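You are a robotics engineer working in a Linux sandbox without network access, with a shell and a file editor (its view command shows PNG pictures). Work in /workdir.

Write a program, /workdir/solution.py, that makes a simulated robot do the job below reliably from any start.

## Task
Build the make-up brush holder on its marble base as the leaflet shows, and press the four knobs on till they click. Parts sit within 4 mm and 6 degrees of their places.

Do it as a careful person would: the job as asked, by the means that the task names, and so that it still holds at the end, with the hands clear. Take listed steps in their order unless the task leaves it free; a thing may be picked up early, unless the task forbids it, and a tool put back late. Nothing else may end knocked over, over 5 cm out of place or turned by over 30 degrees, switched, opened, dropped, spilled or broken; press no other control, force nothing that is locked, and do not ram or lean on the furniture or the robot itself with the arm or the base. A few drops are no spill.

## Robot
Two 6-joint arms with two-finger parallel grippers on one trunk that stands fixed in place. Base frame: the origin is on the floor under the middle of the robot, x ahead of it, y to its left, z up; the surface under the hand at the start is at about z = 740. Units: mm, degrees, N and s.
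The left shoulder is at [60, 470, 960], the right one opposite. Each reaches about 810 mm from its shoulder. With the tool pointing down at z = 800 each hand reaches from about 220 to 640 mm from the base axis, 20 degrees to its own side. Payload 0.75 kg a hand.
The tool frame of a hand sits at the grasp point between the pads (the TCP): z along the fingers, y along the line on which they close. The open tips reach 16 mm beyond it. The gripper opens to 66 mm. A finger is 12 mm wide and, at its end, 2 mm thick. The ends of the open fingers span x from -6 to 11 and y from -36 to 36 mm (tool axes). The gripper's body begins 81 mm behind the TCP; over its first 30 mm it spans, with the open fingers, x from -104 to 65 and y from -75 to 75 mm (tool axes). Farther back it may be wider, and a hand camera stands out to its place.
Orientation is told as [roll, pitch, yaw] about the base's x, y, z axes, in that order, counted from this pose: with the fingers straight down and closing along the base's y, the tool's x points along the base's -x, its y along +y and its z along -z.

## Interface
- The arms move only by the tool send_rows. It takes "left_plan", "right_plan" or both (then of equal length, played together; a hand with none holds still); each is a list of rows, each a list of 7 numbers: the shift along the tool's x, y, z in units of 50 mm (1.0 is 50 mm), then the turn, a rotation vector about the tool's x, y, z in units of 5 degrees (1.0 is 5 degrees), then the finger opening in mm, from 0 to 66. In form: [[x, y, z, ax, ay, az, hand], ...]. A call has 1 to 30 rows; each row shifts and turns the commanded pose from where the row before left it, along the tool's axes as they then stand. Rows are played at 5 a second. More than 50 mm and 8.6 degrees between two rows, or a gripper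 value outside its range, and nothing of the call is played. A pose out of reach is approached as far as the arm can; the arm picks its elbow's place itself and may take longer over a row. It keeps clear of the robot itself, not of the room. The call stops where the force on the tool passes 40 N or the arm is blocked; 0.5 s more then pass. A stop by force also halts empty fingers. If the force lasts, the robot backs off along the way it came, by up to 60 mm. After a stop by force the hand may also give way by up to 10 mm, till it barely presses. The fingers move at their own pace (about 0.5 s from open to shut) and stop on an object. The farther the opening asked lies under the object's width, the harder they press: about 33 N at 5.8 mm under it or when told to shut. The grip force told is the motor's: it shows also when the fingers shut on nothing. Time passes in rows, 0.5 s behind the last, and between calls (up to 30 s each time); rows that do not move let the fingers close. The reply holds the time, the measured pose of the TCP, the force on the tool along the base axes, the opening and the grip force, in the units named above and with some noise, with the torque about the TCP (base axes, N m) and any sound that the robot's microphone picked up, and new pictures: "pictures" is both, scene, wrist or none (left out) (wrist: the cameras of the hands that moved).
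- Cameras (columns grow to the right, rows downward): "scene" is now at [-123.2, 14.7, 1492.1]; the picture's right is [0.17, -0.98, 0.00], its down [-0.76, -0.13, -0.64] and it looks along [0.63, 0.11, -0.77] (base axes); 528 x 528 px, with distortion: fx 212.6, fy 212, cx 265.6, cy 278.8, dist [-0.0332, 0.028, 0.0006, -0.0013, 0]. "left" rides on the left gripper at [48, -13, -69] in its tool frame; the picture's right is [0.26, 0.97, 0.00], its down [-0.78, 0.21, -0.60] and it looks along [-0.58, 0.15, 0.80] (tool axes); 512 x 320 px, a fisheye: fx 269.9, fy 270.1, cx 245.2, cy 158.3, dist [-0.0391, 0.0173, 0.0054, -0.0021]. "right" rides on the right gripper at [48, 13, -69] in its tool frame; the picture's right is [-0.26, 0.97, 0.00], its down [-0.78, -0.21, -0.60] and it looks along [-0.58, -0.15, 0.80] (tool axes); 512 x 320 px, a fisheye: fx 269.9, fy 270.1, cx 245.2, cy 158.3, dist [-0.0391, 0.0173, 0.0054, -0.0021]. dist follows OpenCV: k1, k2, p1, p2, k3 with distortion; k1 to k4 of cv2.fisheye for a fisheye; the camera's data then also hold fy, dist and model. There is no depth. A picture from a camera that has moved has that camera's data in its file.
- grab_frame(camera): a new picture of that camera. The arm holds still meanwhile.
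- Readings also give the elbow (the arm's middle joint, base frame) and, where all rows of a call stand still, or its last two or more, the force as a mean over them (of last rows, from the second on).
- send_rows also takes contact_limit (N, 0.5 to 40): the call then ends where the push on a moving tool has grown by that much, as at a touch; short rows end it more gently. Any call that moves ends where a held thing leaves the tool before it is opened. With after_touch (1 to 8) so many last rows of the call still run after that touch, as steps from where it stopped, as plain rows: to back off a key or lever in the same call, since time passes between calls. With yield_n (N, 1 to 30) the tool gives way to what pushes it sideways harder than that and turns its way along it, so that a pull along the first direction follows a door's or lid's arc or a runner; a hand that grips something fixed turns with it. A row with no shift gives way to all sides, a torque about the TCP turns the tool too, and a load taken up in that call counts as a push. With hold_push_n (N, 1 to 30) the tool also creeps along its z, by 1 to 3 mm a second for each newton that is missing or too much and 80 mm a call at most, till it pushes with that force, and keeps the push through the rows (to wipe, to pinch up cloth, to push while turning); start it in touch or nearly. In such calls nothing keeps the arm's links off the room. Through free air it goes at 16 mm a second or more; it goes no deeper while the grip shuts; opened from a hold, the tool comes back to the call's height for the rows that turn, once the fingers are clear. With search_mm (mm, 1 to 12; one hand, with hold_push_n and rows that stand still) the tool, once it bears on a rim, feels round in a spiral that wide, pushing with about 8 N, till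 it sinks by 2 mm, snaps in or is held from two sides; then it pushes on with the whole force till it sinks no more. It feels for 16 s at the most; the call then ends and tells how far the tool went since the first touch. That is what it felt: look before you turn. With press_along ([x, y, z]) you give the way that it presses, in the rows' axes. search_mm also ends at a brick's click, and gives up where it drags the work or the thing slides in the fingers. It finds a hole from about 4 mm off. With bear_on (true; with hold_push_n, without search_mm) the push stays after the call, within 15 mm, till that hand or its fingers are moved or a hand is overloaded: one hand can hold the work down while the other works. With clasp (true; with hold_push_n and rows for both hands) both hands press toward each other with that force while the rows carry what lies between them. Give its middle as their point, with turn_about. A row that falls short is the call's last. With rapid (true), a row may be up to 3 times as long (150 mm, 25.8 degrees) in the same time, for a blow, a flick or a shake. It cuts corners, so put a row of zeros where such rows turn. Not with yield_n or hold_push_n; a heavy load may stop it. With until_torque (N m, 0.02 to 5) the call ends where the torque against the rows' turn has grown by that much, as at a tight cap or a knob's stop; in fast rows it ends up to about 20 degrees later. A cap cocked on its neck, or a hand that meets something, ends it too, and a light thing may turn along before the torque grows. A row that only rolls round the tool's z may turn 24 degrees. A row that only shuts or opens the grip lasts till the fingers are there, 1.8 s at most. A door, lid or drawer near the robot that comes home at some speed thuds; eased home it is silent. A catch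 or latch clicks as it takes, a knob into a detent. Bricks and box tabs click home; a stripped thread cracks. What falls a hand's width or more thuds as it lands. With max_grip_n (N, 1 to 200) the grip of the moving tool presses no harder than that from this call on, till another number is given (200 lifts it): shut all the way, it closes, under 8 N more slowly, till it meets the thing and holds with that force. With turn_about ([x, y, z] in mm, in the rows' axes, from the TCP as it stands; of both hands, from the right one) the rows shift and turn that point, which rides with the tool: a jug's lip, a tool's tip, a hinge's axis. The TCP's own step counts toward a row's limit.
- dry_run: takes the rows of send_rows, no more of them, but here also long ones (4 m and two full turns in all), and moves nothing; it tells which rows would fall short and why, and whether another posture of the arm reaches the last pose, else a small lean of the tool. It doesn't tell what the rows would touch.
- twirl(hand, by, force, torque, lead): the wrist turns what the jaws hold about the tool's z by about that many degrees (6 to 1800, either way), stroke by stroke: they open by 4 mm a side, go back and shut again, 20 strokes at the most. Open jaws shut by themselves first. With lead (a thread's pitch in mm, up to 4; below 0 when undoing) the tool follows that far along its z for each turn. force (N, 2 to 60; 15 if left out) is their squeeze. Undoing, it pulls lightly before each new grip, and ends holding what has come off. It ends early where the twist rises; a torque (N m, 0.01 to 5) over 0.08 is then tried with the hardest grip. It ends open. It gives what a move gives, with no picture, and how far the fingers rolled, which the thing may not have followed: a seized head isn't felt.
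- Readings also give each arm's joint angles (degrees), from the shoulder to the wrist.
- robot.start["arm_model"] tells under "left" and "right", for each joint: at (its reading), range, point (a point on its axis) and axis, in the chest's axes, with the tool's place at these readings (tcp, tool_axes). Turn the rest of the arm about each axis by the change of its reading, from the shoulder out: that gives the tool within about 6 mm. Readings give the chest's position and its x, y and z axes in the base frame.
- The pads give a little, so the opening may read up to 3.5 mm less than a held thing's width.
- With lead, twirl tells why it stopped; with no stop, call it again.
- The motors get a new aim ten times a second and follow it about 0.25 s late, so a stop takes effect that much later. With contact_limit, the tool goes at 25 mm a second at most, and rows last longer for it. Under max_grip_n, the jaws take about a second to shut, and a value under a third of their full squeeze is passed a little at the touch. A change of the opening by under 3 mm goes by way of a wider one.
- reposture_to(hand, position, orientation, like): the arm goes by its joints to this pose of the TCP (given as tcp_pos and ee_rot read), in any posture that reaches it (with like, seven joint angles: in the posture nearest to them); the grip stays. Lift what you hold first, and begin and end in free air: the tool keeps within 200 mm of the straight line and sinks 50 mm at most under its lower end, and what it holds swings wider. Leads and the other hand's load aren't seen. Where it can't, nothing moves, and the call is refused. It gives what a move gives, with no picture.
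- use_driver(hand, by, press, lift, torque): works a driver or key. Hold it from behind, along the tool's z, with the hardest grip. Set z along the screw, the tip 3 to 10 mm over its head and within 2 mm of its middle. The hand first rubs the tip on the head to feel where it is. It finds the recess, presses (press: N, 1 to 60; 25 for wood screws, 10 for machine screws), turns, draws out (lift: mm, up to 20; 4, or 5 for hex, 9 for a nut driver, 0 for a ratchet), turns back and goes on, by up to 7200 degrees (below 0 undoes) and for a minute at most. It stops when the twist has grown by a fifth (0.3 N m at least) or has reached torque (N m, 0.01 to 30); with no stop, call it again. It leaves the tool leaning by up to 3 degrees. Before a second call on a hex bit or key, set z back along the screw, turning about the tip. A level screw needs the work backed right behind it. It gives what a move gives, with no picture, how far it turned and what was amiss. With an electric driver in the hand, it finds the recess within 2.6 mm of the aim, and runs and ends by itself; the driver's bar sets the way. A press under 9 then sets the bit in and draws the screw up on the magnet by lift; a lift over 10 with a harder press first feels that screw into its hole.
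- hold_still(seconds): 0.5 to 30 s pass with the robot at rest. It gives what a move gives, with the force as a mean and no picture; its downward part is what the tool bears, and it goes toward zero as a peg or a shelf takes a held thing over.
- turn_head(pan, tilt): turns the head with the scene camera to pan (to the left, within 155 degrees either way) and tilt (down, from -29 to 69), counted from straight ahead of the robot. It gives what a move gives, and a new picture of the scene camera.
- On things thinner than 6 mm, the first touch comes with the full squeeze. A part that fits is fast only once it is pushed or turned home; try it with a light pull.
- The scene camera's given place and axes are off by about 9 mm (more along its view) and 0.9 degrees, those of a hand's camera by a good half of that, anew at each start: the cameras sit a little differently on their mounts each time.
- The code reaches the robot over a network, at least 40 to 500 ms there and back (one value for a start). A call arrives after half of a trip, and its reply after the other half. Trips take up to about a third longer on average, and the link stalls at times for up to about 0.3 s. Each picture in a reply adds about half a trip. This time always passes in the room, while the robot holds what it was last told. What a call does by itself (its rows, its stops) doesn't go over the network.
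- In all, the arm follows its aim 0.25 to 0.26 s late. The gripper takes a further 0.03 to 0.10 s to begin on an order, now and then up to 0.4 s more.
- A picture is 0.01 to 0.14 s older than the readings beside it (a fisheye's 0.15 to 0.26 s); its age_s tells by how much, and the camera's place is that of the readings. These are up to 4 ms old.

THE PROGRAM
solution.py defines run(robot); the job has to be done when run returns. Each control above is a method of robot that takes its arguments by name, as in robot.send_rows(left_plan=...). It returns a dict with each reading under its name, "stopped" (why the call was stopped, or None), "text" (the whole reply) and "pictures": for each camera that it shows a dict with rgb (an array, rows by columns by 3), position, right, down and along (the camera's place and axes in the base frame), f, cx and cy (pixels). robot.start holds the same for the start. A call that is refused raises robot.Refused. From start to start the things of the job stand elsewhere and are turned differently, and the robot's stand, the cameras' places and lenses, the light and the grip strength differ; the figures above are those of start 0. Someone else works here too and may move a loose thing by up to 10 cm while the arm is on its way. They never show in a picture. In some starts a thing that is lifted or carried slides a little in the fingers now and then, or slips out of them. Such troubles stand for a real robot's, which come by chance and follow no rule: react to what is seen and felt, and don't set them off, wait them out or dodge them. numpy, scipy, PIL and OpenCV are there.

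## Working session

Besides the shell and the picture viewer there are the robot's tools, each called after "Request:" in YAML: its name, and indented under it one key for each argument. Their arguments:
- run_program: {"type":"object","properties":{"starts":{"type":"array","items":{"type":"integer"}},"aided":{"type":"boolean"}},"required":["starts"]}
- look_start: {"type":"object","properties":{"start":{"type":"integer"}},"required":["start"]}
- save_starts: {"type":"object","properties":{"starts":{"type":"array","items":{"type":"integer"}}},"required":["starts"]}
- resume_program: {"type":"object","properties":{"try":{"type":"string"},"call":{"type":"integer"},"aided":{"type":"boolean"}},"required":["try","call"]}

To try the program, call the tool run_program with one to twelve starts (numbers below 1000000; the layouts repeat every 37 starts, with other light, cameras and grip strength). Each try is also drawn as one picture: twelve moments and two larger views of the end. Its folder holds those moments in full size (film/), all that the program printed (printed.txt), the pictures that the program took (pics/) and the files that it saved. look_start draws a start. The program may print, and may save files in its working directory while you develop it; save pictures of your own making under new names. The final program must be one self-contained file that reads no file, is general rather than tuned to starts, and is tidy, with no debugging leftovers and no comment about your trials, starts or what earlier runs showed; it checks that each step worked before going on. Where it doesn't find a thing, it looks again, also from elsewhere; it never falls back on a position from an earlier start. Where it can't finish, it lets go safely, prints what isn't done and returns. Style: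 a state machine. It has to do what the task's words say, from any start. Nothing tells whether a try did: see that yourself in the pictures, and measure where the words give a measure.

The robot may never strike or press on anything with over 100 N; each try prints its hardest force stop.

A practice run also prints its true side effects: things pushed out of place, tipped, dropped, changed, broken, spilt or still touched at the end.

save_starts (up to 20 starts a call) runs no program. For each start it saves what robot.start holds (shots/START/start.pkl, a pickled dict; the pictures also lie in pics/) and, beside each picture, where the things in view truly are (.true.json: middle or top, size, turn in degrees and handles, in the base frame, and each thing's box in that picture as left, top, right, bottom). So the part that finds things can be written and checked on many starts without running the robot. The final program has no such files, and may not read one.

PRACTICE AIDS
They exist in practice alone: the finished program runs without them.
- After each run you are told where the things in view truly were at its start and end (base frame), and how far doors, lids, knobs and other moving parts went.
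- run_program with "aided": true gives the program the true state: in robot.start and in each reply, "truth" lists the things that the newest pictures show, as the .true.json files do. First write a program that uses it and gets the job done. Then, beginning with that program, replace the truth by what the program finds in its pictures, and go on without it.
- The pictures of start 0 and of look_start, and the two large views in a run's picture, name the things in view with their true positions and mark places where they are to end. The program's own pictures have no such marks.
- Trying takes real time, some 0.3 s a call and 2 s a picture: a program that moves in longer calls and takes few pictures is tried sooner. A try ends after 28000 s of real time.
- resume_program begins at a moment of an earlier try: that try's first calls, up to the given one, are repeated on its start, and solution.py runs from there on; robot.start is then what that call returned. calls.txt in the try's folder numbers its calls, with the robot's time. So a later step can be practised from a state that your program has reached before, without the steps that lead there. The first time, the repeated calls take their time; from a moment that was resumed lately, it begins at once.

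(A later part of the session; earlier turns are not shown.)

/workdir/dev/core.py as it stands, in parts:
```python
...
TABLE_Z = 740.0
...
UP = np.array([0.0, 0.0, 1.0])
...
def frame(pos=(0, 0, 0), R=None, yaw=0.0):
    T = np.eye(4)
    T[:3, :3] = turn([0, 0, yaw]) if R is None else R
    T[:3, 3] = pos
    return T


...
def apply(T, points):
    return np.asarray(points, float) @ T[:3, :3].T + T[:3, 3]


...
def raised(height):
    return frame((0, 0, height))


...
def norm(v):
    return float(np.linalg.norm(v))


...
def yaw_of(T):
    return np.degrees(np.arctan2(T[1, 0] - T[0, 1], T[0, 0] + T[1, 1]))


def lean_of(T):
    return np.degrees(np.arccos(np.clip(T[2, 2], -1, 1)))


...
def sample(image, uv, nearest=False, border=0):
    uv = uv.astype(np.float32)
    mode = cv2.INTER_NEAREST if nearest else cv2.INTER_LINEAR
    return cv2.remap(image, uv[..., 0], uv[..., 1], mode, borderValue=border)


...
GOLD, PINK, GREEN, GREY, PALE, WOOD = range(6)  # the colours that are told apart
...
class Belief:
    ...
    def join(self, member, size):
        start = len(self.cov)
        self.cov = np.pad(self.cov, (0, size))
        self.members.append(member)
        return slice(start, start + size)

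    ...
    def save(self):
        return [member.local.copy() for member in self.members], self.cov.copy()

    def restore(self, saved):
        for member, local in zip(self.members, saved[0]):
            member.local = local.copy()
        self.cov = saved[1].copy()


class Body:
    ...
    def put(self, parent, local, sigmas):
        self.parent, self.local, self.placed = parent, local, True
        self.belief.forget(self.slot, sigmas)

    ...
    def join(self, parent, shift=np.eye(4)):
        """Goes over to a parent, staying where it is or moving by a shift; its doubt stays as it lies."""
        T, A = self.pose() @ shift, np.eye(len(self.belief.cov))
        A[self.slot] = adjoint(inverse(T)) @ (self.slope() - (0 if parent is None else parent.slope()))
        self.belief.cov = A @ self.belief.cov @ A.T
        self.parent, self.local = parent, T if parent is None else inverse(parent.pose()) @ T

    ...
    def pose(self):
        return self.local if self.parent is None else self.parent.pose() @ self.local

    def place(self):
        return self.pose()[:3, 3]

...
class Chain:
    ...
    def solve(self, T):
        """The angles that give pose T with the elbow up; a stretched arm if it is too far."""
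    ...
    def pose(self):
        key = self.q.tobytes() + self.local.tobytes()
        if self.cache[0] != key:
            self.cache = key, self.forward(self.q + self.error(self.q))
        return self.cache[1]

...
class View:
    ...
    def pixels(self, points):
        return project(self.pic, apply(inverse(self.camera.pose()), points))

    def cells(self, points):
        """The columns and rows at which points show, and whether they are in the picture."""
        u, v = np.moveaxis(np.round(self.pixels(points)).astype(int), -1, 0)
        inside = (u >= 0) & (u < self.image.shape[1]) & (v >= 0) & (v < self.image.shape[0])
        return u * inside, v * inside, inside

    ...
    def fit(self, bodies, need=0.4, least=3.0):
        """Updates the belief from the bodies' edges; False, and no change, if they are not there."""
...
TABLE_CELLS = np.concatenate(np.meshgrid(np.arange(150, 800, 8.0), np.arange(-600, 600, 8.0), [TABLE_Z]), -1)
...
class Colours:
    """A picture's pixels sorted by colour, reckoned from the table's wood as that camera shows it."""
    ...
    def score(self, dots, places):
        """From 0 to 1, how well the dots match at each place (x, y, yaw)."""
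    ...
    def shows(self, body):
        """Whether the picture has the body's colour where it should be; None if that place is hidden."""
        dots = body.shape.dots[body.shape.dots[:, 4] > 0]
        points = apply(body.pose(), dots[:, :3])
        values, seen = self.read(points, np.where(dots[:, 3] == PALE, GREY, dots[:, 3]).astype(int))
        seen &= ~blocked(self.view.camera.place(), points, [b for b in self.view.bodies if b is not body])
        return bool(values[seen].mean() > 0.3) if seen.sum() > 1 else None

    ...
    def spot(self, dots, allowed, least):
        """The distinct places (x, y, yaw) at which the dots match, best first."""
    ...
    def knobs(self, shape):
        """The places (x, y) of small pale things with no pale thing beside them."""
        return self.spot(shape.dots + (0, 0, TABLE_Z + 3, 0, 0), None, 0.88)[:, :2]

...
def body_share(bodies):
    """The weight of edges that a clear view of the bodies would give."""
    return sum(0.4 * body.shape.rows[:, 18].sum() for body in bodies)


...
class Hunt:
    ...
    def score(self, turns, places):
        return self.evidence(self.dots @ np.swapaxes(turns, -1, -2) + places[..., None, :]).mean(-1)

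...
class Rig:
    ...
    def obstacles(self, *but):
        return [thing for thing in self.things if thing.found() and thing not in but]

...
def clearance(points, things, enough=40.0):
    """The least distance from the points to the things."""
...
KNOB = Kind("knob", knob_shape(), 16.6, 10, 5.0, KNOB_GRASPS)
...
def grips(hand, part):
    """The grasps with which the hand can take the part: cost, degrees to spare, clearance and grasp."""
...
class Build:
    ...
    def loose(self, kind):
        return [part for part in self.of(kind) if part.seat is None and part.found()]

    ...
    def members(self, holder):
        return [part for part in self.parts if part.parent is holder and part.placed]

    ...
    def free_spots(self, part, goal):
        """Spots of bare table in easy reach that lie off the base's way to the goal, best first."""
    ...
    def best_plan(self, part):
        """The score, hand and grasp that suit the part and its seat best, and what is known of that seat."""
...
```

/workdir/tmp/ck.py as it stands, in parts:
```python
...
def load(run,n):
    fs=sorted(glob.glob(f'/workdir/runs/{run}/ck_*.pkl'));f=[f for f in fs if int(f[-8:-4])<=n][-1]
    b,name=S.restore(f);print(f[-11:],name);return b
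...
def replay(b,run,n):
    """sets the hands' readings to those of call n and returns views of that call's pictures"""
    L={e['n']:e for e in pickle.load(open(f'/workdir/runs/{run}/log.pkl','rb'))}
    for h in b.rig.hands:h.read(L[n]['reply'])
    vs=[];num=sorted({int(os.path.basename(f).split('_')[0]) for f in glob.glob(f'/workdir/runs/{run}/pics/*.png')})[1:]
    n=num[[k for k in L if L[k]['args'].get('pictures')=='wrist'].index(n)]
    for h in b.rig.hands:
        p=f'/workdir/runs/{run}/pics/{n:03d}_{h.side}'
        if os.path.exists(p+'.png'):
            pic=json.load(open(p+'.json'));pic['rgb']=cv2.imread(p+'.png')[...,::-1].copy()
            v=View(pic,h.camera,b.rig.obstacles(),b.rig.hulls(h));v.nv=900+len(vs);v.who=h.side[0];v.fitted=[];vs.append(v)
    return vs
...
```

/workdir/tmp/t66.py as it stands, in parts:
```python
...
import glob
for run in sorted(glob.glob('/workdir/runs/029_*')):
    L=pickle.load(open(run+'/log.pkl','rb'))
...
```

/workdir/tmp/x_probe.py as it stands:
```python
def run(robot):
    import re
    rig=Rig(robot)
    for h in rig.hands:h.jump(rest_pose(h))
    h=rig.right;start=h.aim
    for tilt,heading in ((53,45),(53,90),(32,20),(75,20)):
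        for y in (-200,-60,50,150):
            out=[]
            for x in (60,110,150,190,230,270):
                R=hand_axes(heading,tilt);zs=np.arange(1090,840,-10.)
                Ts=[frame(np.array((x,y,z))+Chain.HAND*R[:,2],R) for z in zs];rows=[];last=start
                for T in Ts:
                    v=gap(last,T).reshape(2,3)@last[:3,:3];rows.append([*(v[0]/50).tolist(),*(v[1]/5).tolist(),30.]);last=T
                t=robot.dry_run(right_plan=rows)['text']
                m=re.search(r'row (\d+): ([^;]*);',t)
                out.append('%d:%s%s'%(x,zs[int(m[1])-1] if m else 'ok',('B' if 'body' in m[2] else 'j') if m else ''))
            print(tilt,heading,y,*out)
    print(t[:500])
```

View /workdir/runs/031_start165/v000.jpg

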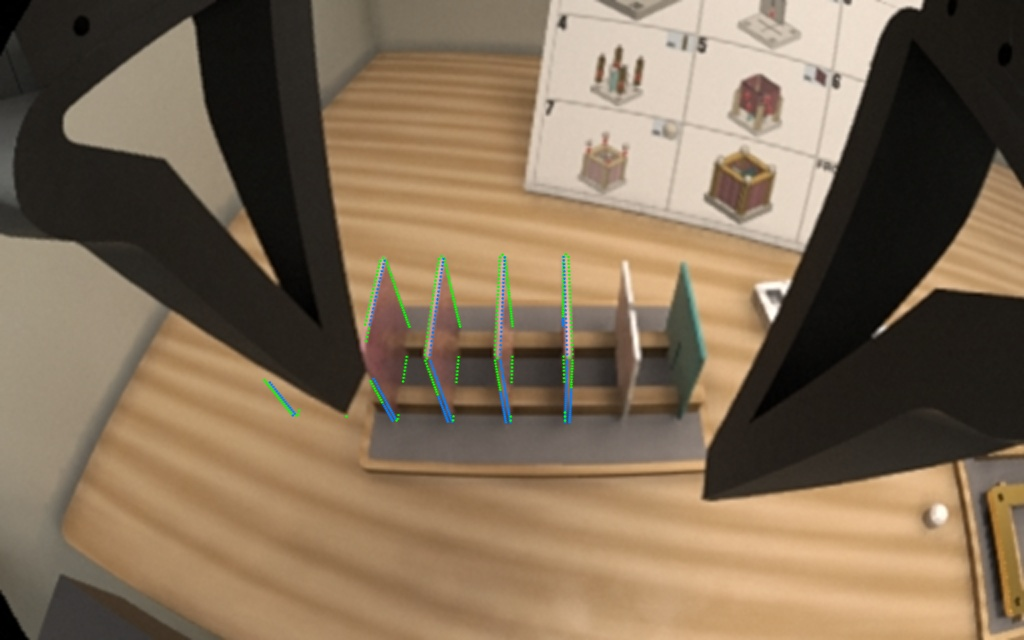

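```bash
cd /workdir; grep -n "^RACK\|^BOARD" -A4 src/b_shapes.py | head -30; grep -n "def plate_shape" -A22 src/b_shapes.py; cat > tmp/t68.py <<'E'
from ck import *
import re
def first(run):
    b=load(run,int(sorted(glob.glob(f'/workdir/runs/{run}/ck_*.pkl'))[0][-8:-4]))
    L={e['n']:e for e in pickle.load(open(f'/workdir/runs/{run}/log.pkl','rb'))}
    n=[k for k in L if L[k]['args'].get('pictures')=='wrist'][3]
    b.rack.placed=False
    v,=replay(b,run,n);return b,v
for run in sys.argv[1:]:
    b,v=first(run);c=Colours(v,b.rig.woods);body=b.rack;members=b.members(body);belief=body.belief
    pieces = [(body.shape.dots, np.eye(4))] + [(m.shape.dots, m.local) for m in members]
    dots = np.concatenate([np.c_[apply(raised(TABLE_Z) @ T, d[:, :3]), d[:, 3:]] for d, T in pieces])
    v.bodies=list({*v.bodies,body,*members});saved=belief.save()
    for p in c.spot(dots,None,.5)[:8]:
        body.put(None, frame((*p[:2], TABLE_Z), yaw=p[2]), [4, 4, 0.4, 0.15, 0.15, 2.5])
        ok=v.fit(members,need=.3,least=5)
        print(run,p,'%.2f'%c.score(dots,p[None])[0],ok,'%.2f/%d'%(v.support,v.exposed),[c.shows(m) for m in members],.25*body_share(members))
        belief.restore(saved)
E
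cd tmp; python t68.py 031_start165 029_start72 027_start33 2>&1 | cut -c1-200
```

```text
246:RACK = block_shape(((-75, -27, 0), (75, 223, 10)), ((-31, -17, 0), (-17, 217, 29)), ((17, -17, 0), (31, 217, 29)))
247:BOARD = block_shape(((-172, -125, 0), (28, 125, 9)), ((-15, -112, 0), (15, 112, 22)),
248-                    ((-162, 20, 0), (-38, 30, 21)), ((-162, 80, 0), (-38, 90, 21)))
249-
250-
251-# One finger: x and z as in the tool's frame, y outward from its tip's inner face.
145:def plate_shape(size, colour, tint, slot=None, faint=0.09):
146-    """Origin in the middle of the lower edge, x along it; slot gives the heights of the cut."""
147-    s = Shape(colour, faint)
148-    w, h, t = size[0] / 2, size[1], PLATE_HALF
149-    spans = [(-w, w)] if slot is None else [(-w, -4.0), (4.0, w)]
150-    for y in (-1, 1):
151-        for x in (-1, 1):
152-            s.edge((x * w, y * t, 0), (x * w, y * t, h), (0, y, 0), (x, 0, 0), margin=2.5)
153-            if slot:
154-                s.edge((x * 1.9, y * t, slot[0]), (x * 1.9, y * t, slot[1]), (0, y, 0), (-x, 0, 0), margin=5.0)
155-        for a, b in spans:
156-            s.edge((a, y * t, h), (b, y * t, h), (0, y, 0), (0, 0, 1), margin=2.5)
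157-            s.edge((a, y * t, 0), (b, y * t, 0), (0, y, 0), (0, 0, -1), margin=2.5)
158-    for x in (-1, 1):
159-        s.edge((x * w, -t, h), (x * w, t, h), (x, 0, 0), (0, 0, 1), worth=0.5)
160-    if slot is None:
161-        s.box((-w, -t, 0), (w, t, h))
162-    else:
163-        s.box((-w, -t, 0), (-1.9, t, h))
164-        s.box((1.9, -t, 0), (w, t, h))
165-        s.box((-3, -t, slot[1] % h), (3, t, slot[0] or h))
166-    s.paint([(x, 0, z) for x in (7 - w, 10, w - 7) for z in (h - 30, h - 6)], tint)
167-    return s
ck_0031.pkl place_base
031_start165 [447.9 275.2  14.5] 0.67 True 0.51/48 [True, True, True, True, True, True] 20.68
031_start165 [ 376.8  544.8 -165.8] 0.67 True 0.50/31 [None, None, True, True, True, True] 20.68
031_start165 [ 397.6  549.2 -167.3] 0.62 True 0.51/31 [None, None, True, True, True, True] 20.68
031_start165 [ 368.7  583.5 -165.4] 0.58 True 0.43/29 [None, False, None, True, True, True] 20.68
031_start165 [ 385.3  589.  -166.7] 0.57 True 0.45/28 [None, False, None, True, True, True] 20.68
031_start165 [406.  266.7   8.7] 0.57 False 0.22/50 [True, True, True, True, True, True] 20.68
031_start165 [ 405.   590.  -171.7] 0.50 True 0.44/28 [None, False, None, True, True, True] 20.68
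031_start165 [416.9 635.2 170.8] 0.52 False 0.23/15 [None, None, None, None, True, True] 20.68
ck_0034.pkl fetch
029_start72 [454.3 217.5  18.7] 0.67 True 0.54/35 [True, None, True, True, True, True] 20.68
029_start72 [465.5 179.3  17.6] 0.59 True 0.54/27 [None, None, False, True, True, True] 20.68
029_start72 [471.2 138.6  16.4] 0.54 True 0.49/23 [None, None, None, False, True, True] 20.68
029_start72 [432.8 211.8  13.3] 0.54 False 0.26/40 [None, None, True, True, True, True] 20.68
029_start72 [ 359.3  484.6 -161.5] 0.54 False 0.29/47 [False, False, True, True, True, True] 20.68
029_start72 [450.4 173.   21.4] 0.54 False 0.25/34 [None, None, None, True, True, True] 20.68
029_start72 [406.9 202.4  16.3] 0.53 False 0.14/52 [True, False, True, True, True, True] 20.68
ck_0038.pkl place_base
027_start33 [550.2 264.5  22.5] 0.48 True 0.49/47 [False, True, True, True, True, True] 20.68
```

```bash
cd /workdir; python tmp/s.py 031 | grep "start145\|start151" | cut -c200-700; sed -n '/\[5[67][0-9] .*pick knob/,$p' runs/031_start108/log.txt | grep -v "== survey\|== place_base\|\] press\|\] hover" | cut -c1-200 | head -32; echo;  sed -n '/\[657 /,$p' runs/031_start145/log.txt | grep -v "== survey\|== place_base\|\] press\|\] hover" | cut -c1-170 | uniq -f2 | head -50
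```

```text
of reach>@735 <a part was not found>@783++ <knob or its seat is out of reach>@923 END 1456s
was not found>@734 <knob or its seat is out of reach>@745+ <a part was not found>@790 <knob or its seat is out of reach>@793 END 1119s
[571 904s] pick knob left [ 293.4 -148.8  740. ] lean 0 tilt 32
       v167 knob #7 l:0.34/9 l!0.23/11 l!0.30/9 l!0.31/9 l!0.22/9 l:0.45/9;
[576 916s] TROUBLE Unclear('the knob may lie on its side')
[576 916s] == recover
[576 916s] == study
       v168 knob  r:0.58/10 r:0.49/9 r:0.58/11 r!0.38/7 r:0.46/8 r:0.52/8 r!0.23/13 r!0.24/12 r!0.32/8 r!0.20/16 r!0.32/9 r!0.36/8 r!0.29/16 r!0.29/9 r!0.39/9 r!0.29/16 r!0.35/9 r!0.31/12 r!0.35/9 r!0
[588 946s] study True [ 292.3 -150.8  749.7] lean 90 140
[588 946s] == fetch
[588 946s] pick knob left [ 298.4 -156.   749.7] lean 90 tilt 60
       v171 knob  l:0.47/9 l:0.45/9 l!0.21/13 l!0.27/10 l!0.24/9 l!0.25/9; knob  l:0.46/9 l!0.37/8 l!0.18/14 l!0.21/11 l!0.23/9 l!0.23/9;
[601 972s] TROUBLE Trouble('no place from which the right hand can look')
[601 972s] == recover
[601 972s] == carry_on
[601 972s] == change_view
[601 972s] TROUBLE Trouble('no place from which the right hand can look')
[601 972s] == recover
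[601 972s] == carry_on
[601 972s] == change_view
[601 972s] TROUBLE Trouble('no place from which the right hand can look')
[601 972s] == recover
[601 972s] == carry_on
[601 972s] == change_view
[601 972s] TROUBLE Trouble('no place from which the right hand can look')
[601 972s] == recover
[601 972s] == carry_on
[601 972s] == change_view
[601 972s] TROUBLE Trouble('no place from which the right hand can look')
[601 972s] == recover
[601 972s] == carry_on
[601 972s] == change_view
[601 972s] TROUBLE Trouble('no place from which the right hand can look')
[601 972s] == recover

[657 1087s] note_knobs
[657 1087s] TROUBLE Trouble('a part was not found')
[657 1087s] == recover
[660 1091s] note_knobs
[700 1137s] TROUBLE Trouble('a part was not found')
[700 1137s] == recover
[703 1140s] note_knobs
[735 1178s] note_knobs [ 517. -267.]
[735 1178s] == fetch
[735 1178s] TROUBLE Trouble('the knob or its seat is out of reach')
[735 1178s] == recover
[740 1215s] note_knobs
[783 1264s] TROUBLE Trouble('a part was not found')
[783 1264s] == recover
[788 1269s] note_knobs
[831 1318s] TROUBLE Trouble('a part was not found')
[831 1318s] == recover
[836 1324s] note_knobs
[881 1374s] TROUBLE Trouble('a part was not found')
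[881 1374s] == recover
[886 1379s] note_knobs
[923 1420s] note_knobs [ 517. -268.]
[923 1420s] == fetch
[923 1420s] TROUBLE Trouble('the knob or its seat is out of reach')
[923 1420s] == give_up
[923 1420s] == finish
[927 1456s] END cpu 203
```

```bash
cd /workdir; grep -n "pick knob\|restage\|TROUBLE\|study \|note_knobs \[" runs/031_start151/log.txt | cut -c1-150 | uniq -f3 | cut -d: -f2- | head -50; ls runs/031_start151/ck_07* runs/031_start145/ck_07*
```

```text
[11 12s] note_knobs [293. 109.]
[14 16s] note_knobs [290. 110.]
[25 28s] note_knobs [290. 110.] [ 440. -300.]
[31 34s] note_knobs [290. 110.] [ 440. -300.] [567. -41.]
[34 38s] note_knobs [289. 109.] [ 440. -300.] [568. -41.] [644. -66.]
[51 62s] note_knobs [291. 109.] [ 440. -300.] [568. -40.] [644. -66.]
[67 81s] note_knobs [291. 109.] [ 440. -300.] [568. -41.] [643. -65.]
[67 81s] pick knob left [290.6 108.8 740. ] lean 0 tilt 15
[82 113s] restage knob [262.9 134.7 740. ] 0
[565 790s] pick knob right [643.4 -64.6 740. ] lean 0 tilt 46
[591 829s] pick knob right [568.5 -41.1 740. ] lean 0 tilt 32
[594 834s] TROUBLE Unclear('the knob may lie on its side')
[605 846s] study True [571.4 -42.5 749. ] lean 90 21
[605 846s] pick knob right [563.9 -45.3 749. ] lean 90 tilt 120
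[622 872s] restage knob [301.9 -88.  748.8] 90
[622 872s] pick knob right [301.9 -88.  748.8] lean 90 tilt 60
[651 924s] pick knob left [262.9 134.7 740. ] lean 0 tilt 15
[654 930s] TROUBLE Gone('the knob is not where it should be')
[659 941s] note_knobs [263.  50.] [ 440. -300.]
[659 941s] TROUBLE Trouble('the knob or its seat is out of reach')
[662 946s] note_knobs [263.  48.] [ 440. -300.]
[662 946s] TROUBLE Trouble('the knob or its seat is out of reach')
[663 949s] note_knobs [ 440. -300.]
[663 949s] pick knob right [ 440.3 -299.5  740. ] lean 0 tilt 15
[734 1038s] TROUBLE Trouble('a part was not found')
[745 1051s] note_knobs [263.  49.]
[745 1051s] TROUBLE Trouble('the knob or its seat is out of reach')
[748 1057s] note_knobs [262.  49.]
[748 1057s] TROUBLE Trouble('the knob or its seat is out of reach')
[790 1107s] TROUBLE Trouble('a part was not found')
[793 1111s] note_knobs [262.  50.]
[793 1111s] TROUBLE Trouble('the knob or its seat is out of reach')
runs/031_start145/ck_0700.pkl
runs/031_start145/ck_0735.pkl
runs/031_start145/ck_0783.pkl
runs/031_start151/ck_0734.pkl
runs/031_start151/ck_0745.pkl
runs/031_start151/ck_0748.pkl
runs/031_start151/ck_0790.pkl
runs/031_start151/ck_0793.pkl
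```

View /workdir/runs/031_start145/film.png

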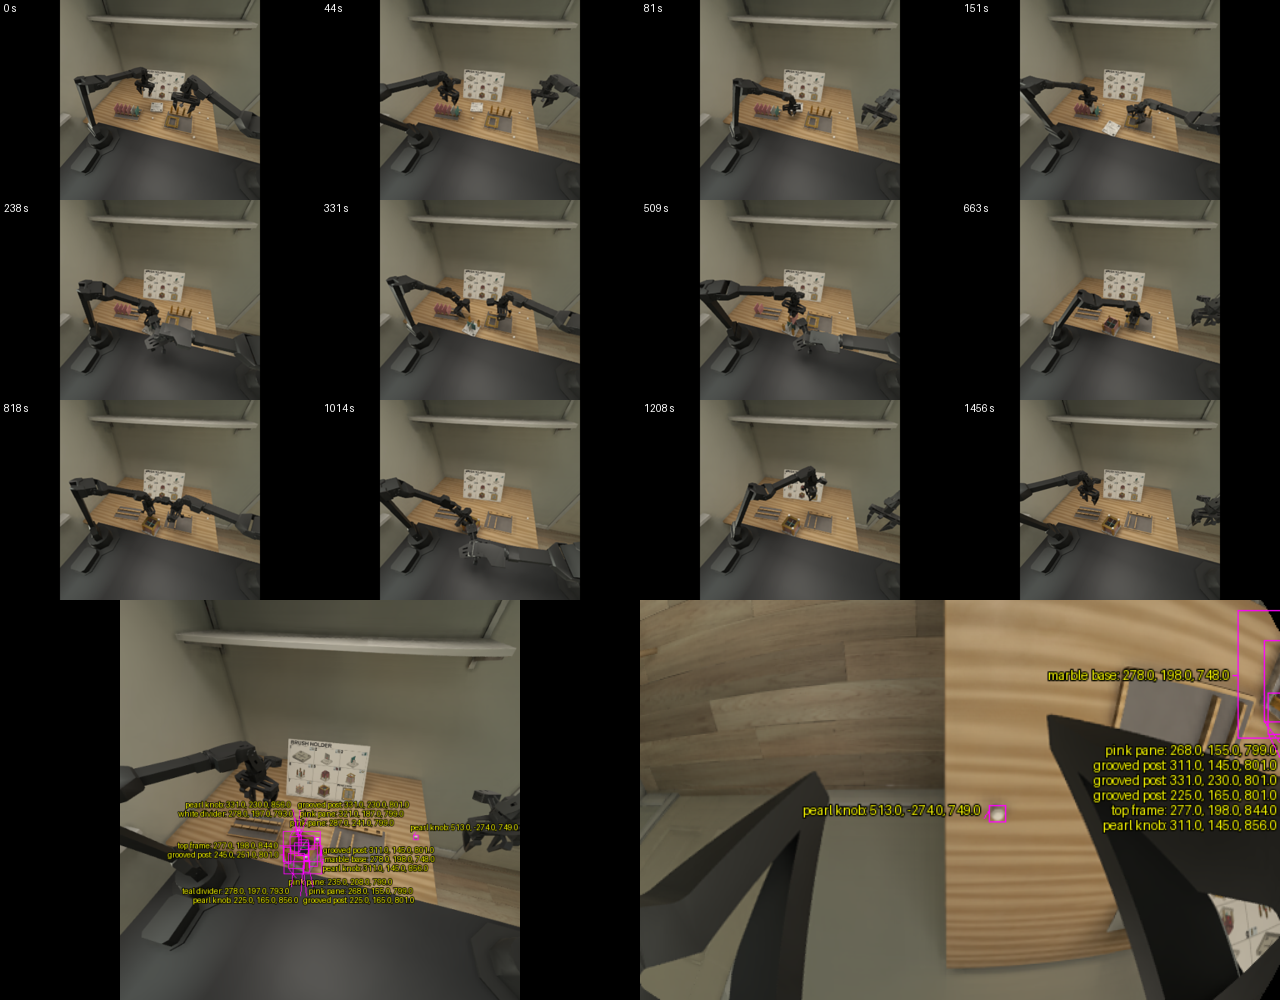

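```bash
cd /workdir/tmp; sed -n 223,228p ../src/b_shapes.py; cat > t69.py <<'E'
from ck import *
import time
for run,n in(('031_start145',735),('031_start151',745),('031_start124',473),('031_start188',455)):
    fs=sorted(glob.glob(f'/workdir/runs/{run}/ck_*.pkl'));print(run)
    b=load(run,n);rig=b.rig
    print([k.place() for k in b.loose(KNOB)],b.base.place(),yaw_of(b.base.pose()),b.leaflet.place())
    for k in b.loose(KNOB):
        o={h:list(grips(h,k)) for h in rig.hands};print(k.place(),round(lean_of(k.pose())),[len(x) for x in o.values()],b.best_plan(k)[0],[(t.name,round(clearance(k.place()[None]+8*UP,[t],150))) for t in rig.obstacles(k) if clearance(k.place()[None]+8*UP,[t],150)<60][:4])
    print('spots',b.free_spots(k,b.base.pose())[:,:2].astype(int).tolist())
E
python t69.py
```

```text
    s.paint(np.r_[square(3.5, 11, (0,)), [(0, 0, 15)]], PALE, 1.0)
    s.paint(np.r_[square(19, 9, (0,)), square(14, 9, (14,))], PALE, -1.5)
    return s


def block_shape(*boxes):
031_start145
ck_0735.pkl recover
[array([ 517.2, -266.6,  740. ])] [280.3 200.5 756.7] 77.11642381013132 [659.5 216.7 740. ]
[ 517.2 -266.6  740. ] 0 [0, 92] -inf []
spots [[518, -264], [486, -296], [550, -296], [486, -232], [550, -232], [518, -328], [454, -264], [518, -200], [454, -328], [582, -328], [454, -200], [486, -360], [550, -360], [422, -296], [422, -232], [582, -264], [518, -392], [390, -264], [598, -376], [438, -376], [406, -184], [470, -408], [566, -408], [374, -216], [518, -440]]
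031_start151
ck_0745.pkl recover
[array([263.2,  48.8, 740. ])] [387.3  48.4 756.8] 173.70454785622368 [704.9 154.5 740. ]
[263.2  48.8 740. ] 0 [0, 0] -inf []
spots [[262, -24], [262, 136], [262, -72], [310, -88], [294, 168], [262, -120], [310, -136], [310, -184], [310, 216], [262, -168], [262, 200], [518, 120], [566, 264], [566, 312], [566, 216], [438, -344], [566, 360], [550, 152], [486, -344], [550, 408], [310, -232], [454, 472], [534, -344], [598, 392], [454, -392]]
031_start124
ck_0473.pkl recover
[array([ 338.3, -250.3,  740. ]), array([ 291.7, -213.3,  740. ]), array([ 684.8, -290.3,  740. ]), array([549.7, -36.2, 740. ])] [369.   69.5 756.9] -24.797252156766252 [701.5 150.7 740. ]
[ 338.3 -250.3  740. ] 0 [0, 84] 6.929399430413357 [('board', 26), ('knob', 51)]
[ 291.7 -213.3  740. ] 0 [2, 64] 6.929399430413356 [('knob', 51)]
[ 684.8 -290.3  740. ] 0 [0, 23] 4.039866965698739 []
[549.7 -36.2 740. ] 0 [0, 0] -inf [('board', 1)]
spots [[502, 152], [310, -72], [310, -120], [550, 248], [262, -40], [518, 104], [550, 184], [262, -88], [582, -328], [262, -136], [534, -344], [486, -344], [438, -344], [550, 296], [566, -376], [550, 136], [518, -392], [470, -392], [582, 328], [518, 56], [598, -408], [582, 216], [534, 344], [550, -424], [614, -360]]
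031_start188
ck_0455.pkl recover
[array([245.8, -70.4, 740. ]), array([ 450.6, -305.4,  740. ]), array([571.7, -44.8, 740. ]), array([652.8, -71.2, 740. ])] [341.6  57.1 757. ] 42.2266616035323 [705.2 141.2 740. ]
[245.8 -70.4 740. ] 0 [3, 20] 6.576313149656415 []
[ 450.6 -305.4  740. ] 0 [0, 37] 6.576313149656415 [('board', 14)]
[571.7 -44.8 740. ] 0 [0, 4] 1.3109089939936922 [('board', 8)]
[652.8 -71.2 740. ] 0 [0, 0] -inf [('leaflet', 37)]
spots [[486, 120], [582, -344], [534, -344], [486, -344], [598, -392], [550, -392], [566, 248], [310, -88], [614, -312], [310, -136], [486, 72], [502, -392], [534, 136], [438, -360], [614, -264], [598, -440], [582, 296], [566, 200], [550, -440], [614, -216], [454, -408], [262, -120], [502, -440], [310, -184], [630, -360]]
```

```bash
cd /workdir/tmp; cat > t70.py <<'E'
from ck import *
run='031_start145';b=load(run,657);P=np.array([513,-274,749.])
L={e['n']:e for e in pickle.load(open(f'/workdir/runs/{run}/log.pkl','rb'))}
print('misses',b.misses);ims=[]
for n in L:
    if 657<n<736 and L[n]['args'].get('pictures')=='wrist' and 'right_plan' in L[n]['args']:
        v,=replay(b,run,n);c=Colours(v,b.rig.woods);u,w,ins=v.cells(P[None])
        if ins[0] and not v.hidden[w[0],u[0]]:
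            dots=KNOB.shape.dots+(0,0,TABLE_Z+3,0,0);g=np.array([(513+i,-274+j,0) for i in range(-16,17,2) for j in range(-16,17,2)],float)
            s=c.score(dots,g);px=v.image[w[0]-6:w[0]+7,u[0]-6:u[0]+7].reshape(-1,3);top=px[np.argsort(-px[:,2])[:8]].mean(0);l=np.log(top+6)-b.rig.woods[v.camera]
            print(n,round(norm(v.camera.place()-P)),'%.2f'%s.max(),g[s.argmax()],top,np.r_[l[0]-l[1],l[1],l[2]-l[1]].round(2).tolist(),c.knobs(KNOB.shape).round().tolist())
            im=np.pad(v.pic['rgb'],((30,30),(30,30),(0,0)))[w[0]:w[0]+60,u[0]:u[0]+60,::-1];m=np.pad(c.maps[...,PALE],30)[w[0]:w[0]+60,u[0]:u[0]+60]
            ims.append(cv2.resize(np.r_[im,np.dstack([m*255]*3).astype(np.uint8)],None,fx=3,fy=3,interpolation=cv2.INTER_NEAREST))
cv2.imwrite('m.png',np.hstack(ims[:8]))
E
python t70.py
```

```text
ck_0657.pkl recover
misses []
668 436 0.55 [ 515. -270.    0.] [193.1 187.2 171. ] [-0.10000000149011612, 0.5699999928474426, 0.14000000059604645] []
671 477 0.42 [ 515. -268.    0.] [211.5 202.7 184.2] [-0.07999999821186066, 0.6499999761581421, 0.14000000059604645] []
677 384 0.47 [ 519. -268.    0.] [204.1 197.1 179.4] [-0.09000000357627869, 0.6200000047683716, 0.14000000059604645] []
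680 364 0.54 [ 517. -270.    0.] [194.7 187.8 171.1] [-0.09000000357627869, 0.5799999833106995, 0.14000000059604645] []
683 399 0.55 [ 517. -270.    0.] [195.9 189.  172. ] [-0.09000000357627869, 0.5799999833106995, 0.14000000059604645] []
686 430 0.50 [ 517. -270.    0.] [208.8 200.5 183.3] [-0.09000000357627869, 0.6399999856948853, 0.15000000596046448] []
714 460 0.50 [ 515. -270.    0.] [200.8 195.  177.7] [-0.10000000149011612, 0.6100000143051147, 0.14000000059604645] []
717 472 0.43 [ 515. -268.    0.] [222.4 214.9 195.5] [-0.09000000357627869, 0.7099999785423279, 0.14000000059604645] []
720 374 0.52 [ 517. -268.    0.] [193.1 186.9 169.8] [-0.09000000357627869, 0.5699999928474426, 0.14000000059604645] []
723 357 0.65 [ 517. -268.    0.] [196.7 191.2 176.5] [-0.10000000149011612, 0.5899999737739563, 0.1599999964237213] []
```

View /workdir/tmp/m.png

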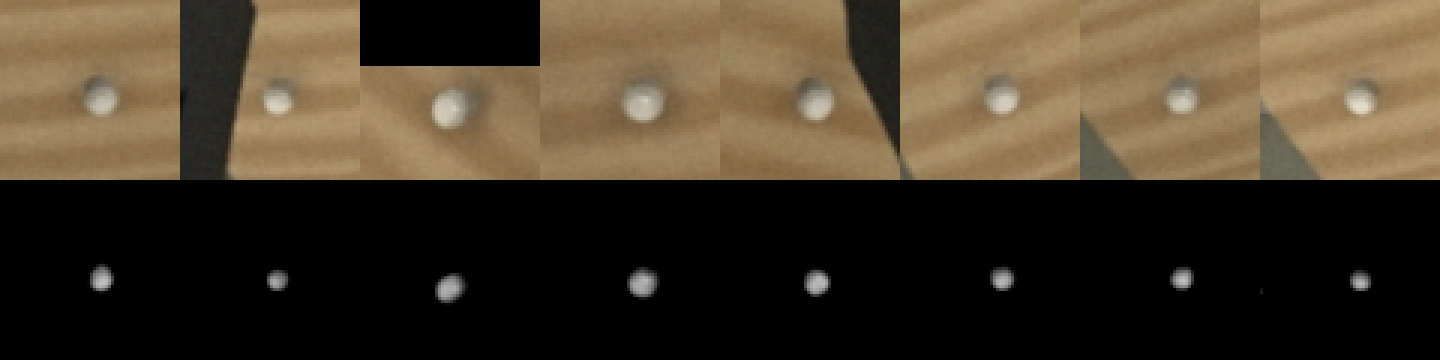

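```bash
cd /workdir/tmp; cat > t71.py <<'E'
from ck import *
import io,contextlib
for run in sorted(glob.glob('/workdir/runs/031_*'))+sorted(glob.glob('/workdir/runs/029_*'))[:8]:
    run=run.split('/')[-1]
    with contextlib.redirect_stdout(io.StringIO()):b=load(run,int(sorted(glob.glob(f'/workdir/runs/{run}/ck_*.pkl'))[0][-8:-4]))
    L={e['n']:e for e in pickle.load(open(f'/workdir/runs/{run}/log.pkl','rb'))};out=[]
    for side in('left','right'):
        n=[k for k in L if L[k]['args'].get('pictures')=='wrist' and side+'_plan' in L[k]['args']][3]
        v,=replay(b,run,n);logs=np.log(cv2.GaussianBlur(v.image,(0,0),.7)+6)
        uv=v.pixels(TABLE_CELLS[20:-20,20:-12]);s=sample(logs,uv)[sample(v.hidden,uv,True,1)==0]
        m=np.median(s,0);ch=s[:,0]-s[:,2];mode=np.percentile(ch,80)
        for _ in range(3):k=abs(ch-mode)<.07;mode=np.median(ch[k])
        w=np.median(s[k],0)
        f=lambda a:'%.2f %.2f %.2f'%(a[0]-a[1],a[1],a[2]-a[1])
        out.append('%s | %s (%.2f) p%s'%(f(m),f(w),k.mean(),np.percentile(ch,[25,50,75,90]).round(2).tolist()))
    print(run[9:].ljust(3),'  ||  '.join(out).replace('000000',''))
E
python t71.py | sed -E 's/([0-9]\.[0-9]{2})[0-9]+/\1/g'
```

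```text
107 0.20 4.90 -0.32 | 0.20 4.92 -0.33 (0.53) p[0.26, 0.49, 0.55, 0.59]  ||  0.18 4.90 -0.36 | 0.18 4.89 -0.36 (0.77) p[0.5, 0.53, 0.58, 0.6]
108 0.27 4.57 -0.36 | 0.28 4.60 -0.38 (0.47) p[0.25, 0.6, 0.67, 0.73]  ||  0.14 4.74 -0.29 | 0.25 4.79 -0.34 (0.43) p[0.22, 0.54, 0.61, 0.68]
112 0.17 4.81 -0.30 | 0.17 4.85 -0.31 (0.43) p[0.09, 0.41, 0.49, 0.54]  ||  0.17 4.71 -0.28 | 0.17 4.72 -0.30 (0.68) p[0.4, 0.44, 0.5, 0.53]
116 0.17 4.78 -0.21 | 0.17 4.80 -0.21 (0.54) p[0.1, 0.35, 0.41, 0.45]  ||  0.12 4.68 -0.20 | 0.12 4.69 -0.21 (0.83) p[0.28, 0.31, 0.35, 0.37]
124 0.19 4.92 -0.32 | 0.19 4.94 -0.34 (0.60) p[0.29, 0.48, 0.53, 0.57]  ||  0.20 5.01 -0.30 | 0.20 5.02 -0.35 (0.57) p[0.46, 0.51, 0.57, 0.61]
126 0.26 4.62 -0.36 | 0.26 4.66 -0.37 (0.61) p[0.54, 0.59, 0.65, 0.68]  ||  0.21 4.73 -0.33 | 0.21 4.75 -0.35 (0.66) p[0.49, 0.54, 0.59, 0.63]
129 0.22 4.83 -0.29 | 0.22 4.88 -0.31 (0.60) p[0.4, 0.51, 0.56, 0.6]  ||  0.19 4.83 -0.27 | 0.19 4.84 -0.29 (0.68) p[0.43, 0.47, 0.52, 0.56]
145 0.18 4.88 -0.33 | 0.19 4.89 -0.35 (0.47) p[0.14, 0.48, 0.54, 0.59]  ||  0.12 4.69 -0.23 | 0.18 4.87 -0.34 (0.41) p[0.2, 0.47, 0.55, 0.68]
151 0.14 4.82 -0.26 | 0.14 4.85 -0.27 (0.69) p[0.3, 0.37, 0.42, 0.45]  ||  0.13 4.86 -0.26 | 0.13 4.87 -0.28 (0.69) p[0.35, 0.39, 0.44, 0.48]
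165 0.20 5.06 -0.31 | 0.22 5.10 -0.33 (0.48) p[0.19, 0.49, 0.55, 0.6]  ||  0.25 4.92 -0.34 | 0.25 4.94 -0.36 (0.68) p[0.55, 0.59, 0.64, 0.67]
188 0.24 4.70 -0.34 | 0.24 4.74 -0.36 (0.61) p[0.42, 0.55, 0.6, 0.64]  ||  0.25 4.84 -0.31 | 0.26 4.85 -0.34 (0.69) p[0.52, 0.56, 0.61, 0.65]
69  0.23 4.79 -0.35 | 0.24 4.81 -0.37 (0.48) p[0.26, 0.55, 0.62, 0.67]  ||  0.21 4.79 -0.36 | 0.21 4.81 -0.38 (0.59) p[0.51, 0.56, 0.61, 0.68]
108 0.28 4.57 -0.36 | 0.28 4.60 -0.37 (0.47) p[0.25, 0.6, 0.67, 0.73]  ||  0.14 4.74 -0.29 | 0.25 4.79 -0.35 (0.43) p[0.22, 0.54, 0.61, 0.68]
130 0.20 4.93 -0.27 | 0.21 4.93 -0.31 (0.49) p[0.17, 0.45, 0.52, 0.56]  ||  0.17 4.88 -0.28 | 0.16 4.91 -0.30 (0.66) p[0.39, 0.43, 0.49, 0.52]
151 0.14 4.81 -0.26 | 0.14 4.84 -0.27 (0.69) p[0.31, 0.37, 0.42, 0.45]  ||  0.13 4.86 -0.26 | 0.13 4.88 -0.28 (0.69) p[0.35, 0.39, 0.44, 0.48]
154 0.21 4.66 -0.31 | 0.21 4.67 -0.33 (0.53) p[0.25, 0.49, 0.55, 0.6]  ||  0.18 4.70 -0.27 | 0.18 4.74 -0.28 (0.62) p[0.37, 0.44, 0.49, 0.55]
32  0.23 4.85 -0.29 | 0.23 4.89 -0.32 (0.47) p[0.23, 0.5, 0.56, 0.62]  ||  0.21 4.63 -0.27 | 0.21 4.66 -0.30 (0.62) p[0.43, 0.48, 0.53, 0.6]
34  0.18 4.95 -0.30 | 0.19 4.96 -0.32 (0.48) p[0.11, 0.45, 0.51, 0.56]  ||  0.12 4.66 -0.19 | 0.17 4.85 -0.30 (0.43) p[0.13, 0.41, 0.48, 0.56]
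36  0.23 4.95 -0.32 | 0.23 4.99 -0.32 (0.63) p[0.48, 0.53, 0.58, 0.62]  ||  0.21 4.95 -0.34 | 0.20 4.96 -0.35 (0.79) p[0.5, 0.54, 0.58, 0.61]
69  0.23 4.79 -0.34 | 0.24 4.82 -0.36 (0.49) p[0.28, 0.55, 0.61, 0.66]  ||  0.21 4.78 -0.36 | 0.20 4.81 -0.38 (0.60) p[0.51, 0.56, 0.61, 0.66]
```

```bash
cd /workdir; for r in 69 107 112 116 124 126 129 188; do echo $r: $(sed -n '/SABOTAGE/,$p' runs/031_start$r/log.txt | grep "HEARD\|== press_again\|TROUBLE\|== seat\|== release" | cut -c1-60 | tr '\n' ' '); done; python - <<'E'
import pickle,numpy as np
for run,a,b,s in(('031_start165',52,57,'left'),('031_start188',447,453,'right'),('031_start188',447,453,'left')):
    for e in pickle.load(open(f'runs/{run}/log.pkl','rb')):
        if a<=e['n']<=b and s+'_plan' in e['args']:print(run,e['n'],e['pose'][s][:3,3].round(1),e['pose'][s][:3,2].round(2),e['reply'][s+'_width'],e['reply'][s+'_ft_force'])
E
grep -n "\[452" -B4 runs/031_start188/log.txt | cut -c1-250 | head
```

```text
69: [523 908s] == release knob 1 [528 915s] == press_again [537 930s] HEARD snap STOP None
107: [546 960s] == release knob 1 [551 968s] == press_again [560 985s] HEARD snap STOP None
112: [532 780s] == release knob 1 [537 786s] == press_again [547 800s] HEARD snap STOP None
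116: [559 889s] == release knob 1 [564 896s] == press_again [576 919s] HEARD snap STOP None
124: [642 1157s] == release knob 1 [647 1165s] == press_again [657 1184s] HEARD snap STOP None
126: [562 824s] == release knob 1 [567 830s] == press_again [578 844s] HEARD snap STOP None
129: [592 848s] == seat knob 1 [597 855s] HEARD snap STOP None [598 856s] == release knob 2
188: [649 1006s] == seat knob 1 [654 1013s] HEARD snap STOP None [655 1014s] == release knob 2
031_start165 52 [470.8 166.1 782.4] [-0.38 -0.13 -0.91] 18.0 [-5.7, 3.8, 3.2]
031_start165 53 [468.1 167.9 779.8] [-0.39 -0.13 -0.91] 18.0 [4.8, -3.6, -0.9]
031_start165 54 [469.  166.7 782.3] [-0.39 -0.13 -0.91] 18.0 [-11.2, 7.8, 3.2]
031_start165 55 [467.8 166.2 775.7] [-0.38 -0.15 -0.91] 17.0 [2.6, 1.5, 14.1]
031_start165 56 [467.5 166.9 775.9] [-0.38 -0.15 -0.91] 0.0 [-11.0, 8.1, 14.8]
031_start165 57 [467.4 166.9 776.2] [-0.39 -0.15 -0.91] 0.0 [-8.3, 5.7, 2.4]
031_start188 447 [634.8 -88.  781.7] [ 0.32  0.54 -0.78] 31.8 [-16.1, -7.8, 3.9]
031_start188 448 [635.5 -87.6 781.8] [ 0.32  0.54 -0.78] 31.8 [-12.1, -6.3, 3.2]
031_start188 449 [641.  -77.  766.1] [ 0.32  0.54 -0.78] 31.8 [-18.7, -9.2, 4.2]
031_start188 450 [632.1 -75.8 758. ] [ 0.29  0.55 -0.79] 32.9 [21.0, 9.0, 4.7]
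031_start188 451 [ 678.6 -100.7  783.2] [ 0.44  0.57 -0.7 ] 31.8 [-6.5, -3.6, 0.2]
031_start188 452 [678.2 -98.3 784.5] [ 0.44  0.57 -0.7 ] 0.0 [2.2, 1.1, -0.7]
315-[441 672s] == place_base
316-[441 672s] == fetch
317-[441 672s] pick knob right [639.4 -77.4 740. ] lean 0 tilt 39
318-       v134 knob  r:0.71/9 r!0.25/11 r!0.31/9 r!0.25/9 r!0.27/10 r!0.17/13; knob  r:0.61/9 r!0.27/14 r!0.24/12 r!0.29/12 r!0.26/14 r!0.31/10;
319:[452 694s] TROUBLE Trouble('the fingers missed the knob')
320:[452 694s] == recover
```

```bash
cd /workdir; python - <<'E'
import pickle,numpy as np,re
np.set_printoptions(precision=1,suppress=True,linewidth=200)
for e in pickle.load(open('runs/031_start188/log.pkl','rb')):
    if 444<=e['n']<=455 and 'right_plan' in e['args']:
        r=e['reply'];print(e['n'],'aim',e['aim']['right'][:3,3],'read',r['right_tcp_pos'],r['right_ee_rot'],'q',r['right_joint angles'],'F',r['right_ft_force'],len(e['args']['right_plan']),r['text'].split('\n')[0][:150])
E
```

```text
445 aim [ 622.1 -117.5  812.8] read [619.1, -115.9, 807.2] [5.6, -39.9, 51.4] q [26.1, 54.5, 0.0, 60.4, 37.5, 36.2, -52.4] F [-1.1, 0.2, 3.9] 19 t: 685.3
446 aim [ 621.7 -117.   812.6] read [618.8, -115.9, 806.3] [5.7, -39.8, 51.3] q [26.1, 54.6, 0.0, 60.4, 37.5, 36.2, -52.4] F [-1.7, -0.7, 3.3] 1 t: 686.1
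447 aim [641.9 -86.8 795.3] read [638.2, -89.0, 785.2] [5.3, -40.0, 51.4] q [27.7, 64.3, 0.0, 44.9, 32.3, 39.8, -45.1] F [-16.1, -7.8, 3.9] 3 t: 687.9
448 aim [641.9 -86.6 795.6] read [638.9, -88.5, 785.3] [5.2, -40.0, 51.5] q [27.7, 64.5, 0.0, 44.4, 32.1, 40.0, -44.9] F [-12.1, -6.3, 3.2] 1 t: 688.8
449 aim [650.1 -71.7 774.2] read [644.3, -77.7, 769.7] [5.2, -39.9, 51.6] q [28.4, 70.2, 0.0, 36.0, 29.9, 42.1, -41.9] F [-18.7, -9.2, 4.2] 4 t: 690.8
450 aim [650.3 -71.9 774.2] read [635.5, -76.5, 761.6] [5.8, -39.0, 52.8] q [28.7, 69.8, 0.0, 38.0, 31.1, 42.2, -44.0] F [21.0, 9.0, 4.7] 2 t: 691.9
451 aim [651.2 -73.2 774.2] read [682.0, -102.5, 786.7] [6.1, -46.4, 43.8] q [25.4, 69.6, 0.0, 36.8, 34.7, 35.2, -42.9] F [-6.5, -3.6, 0.2] 2 t: 693.0
452 aim [682.9 -98.2 795.9] read [681.7, -100.2, 788.0] [6.1, -46.7, 43.9] q [25.5, 69.6, 0.0, 36.7, 34.8, 35.0, -42.9] F [2.2, 1.1, -0.7] 3 t: 694.5
454 aim [ 504.8 -136.3  945. ] read [506.0, -135.4, 934.8] [2.5, -2.7, 28.1] q [36.1, 42.7, 0.0, 48.5, 2.1, 85.9, 7.8] F [16.7, 12.4, 0.3] 10 t: 697.5
455 aim [ 505.7 -135.2  956.9] read [506.3, -136.6, 935.0] [2.1, -2.7, 28.1] q [36.2, 42.7, 0.0, 48.5, 1.7, 86.0, 7.9] F [11.0, 7.5, -1.3] 1 t: 698.4
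```

```bash
cd /workdir/tmp; python - <<'E'
from ck import *
import re,collections
f=sorted(glob.glob('/workdir/shots/*/start.pkl'))[0];s=pickle.load(open(f,'rb'))
m=s['arm_model']['right'];print([(j['at'],j['range']) for j in (m['joints'] if isinstance(m,dict) and 'joints' in m else m)] if True else '')
b=load('031_start188',441);ch={h.side:h.chain for h in b.rig.hands}
for run in sorted(glob.glob('/workdir/runs/0[23][19]_*')+glob.glob('/workdir/runs/027_*')):
    if not os.path.exists(run+'/log.pkl'):continue
    seen=0;top=[]
    for e in pickle.load(open(run+'/log.pkl','rb')):
        for side in ch:
            if side+'_plan' in e['args']:
                q=ch[side].solve(e['aim'][side]);t=e['reply']['text']
                if 'out of reach' in t:
                    if seen<2:print(run[14:],e['n'],q.round(1),re.findall(r'\(row.*?\)',t)[:1])
                    seen+=1
                else:top.append(q)
    top=np.array(top)
    if top[:,1].max()>67 or top[:,2].min()<30 or top[:,4].min()<12:print('   ok',run[14:],'q1max %.1f q2min %.1f q4min %.1f'%(top[:,1].max(),top[:,2].min(),top[:,4].min()))
E
```

```text
Traceback (most recent call last):
  File "<stdin>", line 4, in <module>
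TypeError: string indices must be integers, not 'str'
```

```bash
cd /workdir/tmp; cat > t72.py <<'E'
from ck import *
import re,collections
f=sorted(glob.glob('/workdir/shots/*/start.pkl'))[0];s=pickle.load(open(f,'rb'))
m=s['arm_model']['right'];print(re.findall(r"'range': (\[.*?\])",str(m)))
b=load('031_start188',441);ch={h.side:h.chain for h in b.rig.hands}
for run in sorted(glob.glob('/workdir/runs/0[23][19]_*')+glob.glob('/workdir/runs/027_*')):
    if not os.path.exists(run+'/log.pkl') or '021' in run:continue
    seen=0;top=[]
    for e in pickle.load(open(run+'/log.pkl','rb')):
        for side in ch:
            if side+'_plan' in e['args']:
                q=ch[side].solve(e['aim'][side]);t=e['reply']['text']
                if 'out of reach' in t:
                    if seen<2:print(run[14:],e['n'],q.round(1),re.findall(r'\(row.*?\)',t)[:1])
                    seen+=1
                else:top.append(q)
    top=np.array(top)
    if top[:,1].max()>67 or top[:,2].min()<28 or top[:,4].min()<12:print('   ok',run[14:],'q1max %.1f q2min %.1f q4min %.1f'%(top[:,1].max(),top[:,2].min(),top[:,4].min()))
E
python t72.py
```

```text
['[[-175.0, 175.0]']
ck_0441.pkl fetch
027_start148 541 [-58.7  11.9  81.8   0.7  84.4 -58.4] ['(row 22: the arm would meet the other arm; short by 10.0 mm and 0.0 degrees)']
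027_start154 99 [ -69.6   53.8   38.3   29.3  107.1 -127.1] ['(row 6: the arm would meet the other arm; short by 5.0 mm and 2.0 degrees)']
027_start154 100 [ -69.6   53.8   38.2   29.3  107.2 -127.2] ['(row 1: the arm would meet the other arm; short by 13.0 mm and 5.0 degrees)']
029_start154 392 [-42.1  63.2  21.3 -12.8 134.4 -14.3] ['(row 1: joint 5 at its end (1 is at the shoulder)']
029_start154 393 [-42.1  63.2  21.3 -12.8 134.4 -14.3] ['(row 1: joint 5 at its end (1 is at the shoulder)']
   ok 029_start154 q1max 69.0 q2min 13.3 q4min 18.8
029_start69 478 [ 80.9  50.6  70.3 -59.   36.1  90.8] ["(row 1: the arm would meet the robot's body; short by 13.0 mm and 6.0 degrees)"]
029_start69 488 [ 81.   48.7  69.9 -67.4  36.   92.6] ["(row 1: the arm would meet the robot's body; short by 3.0 mm and 0.0 degrees)"]
   ok 031_start151 q1max 69.3 q2min 39.4 q4min 10.4
031_start188 449 [ 28.6  72.3  31.1  29.4  43.5 -40.7] ['(row 4: joint 2 at its end (1 is at the shoulder)']
031_start188 450 [ 28.6  72.3  31.1  29.4  43.5 -40.7] ['(row 2: joint 2 at its end (1 is at the shoulder)']
   ok 031_start188 q1max 72.3 q2min 31.1 q4min 17.6
```

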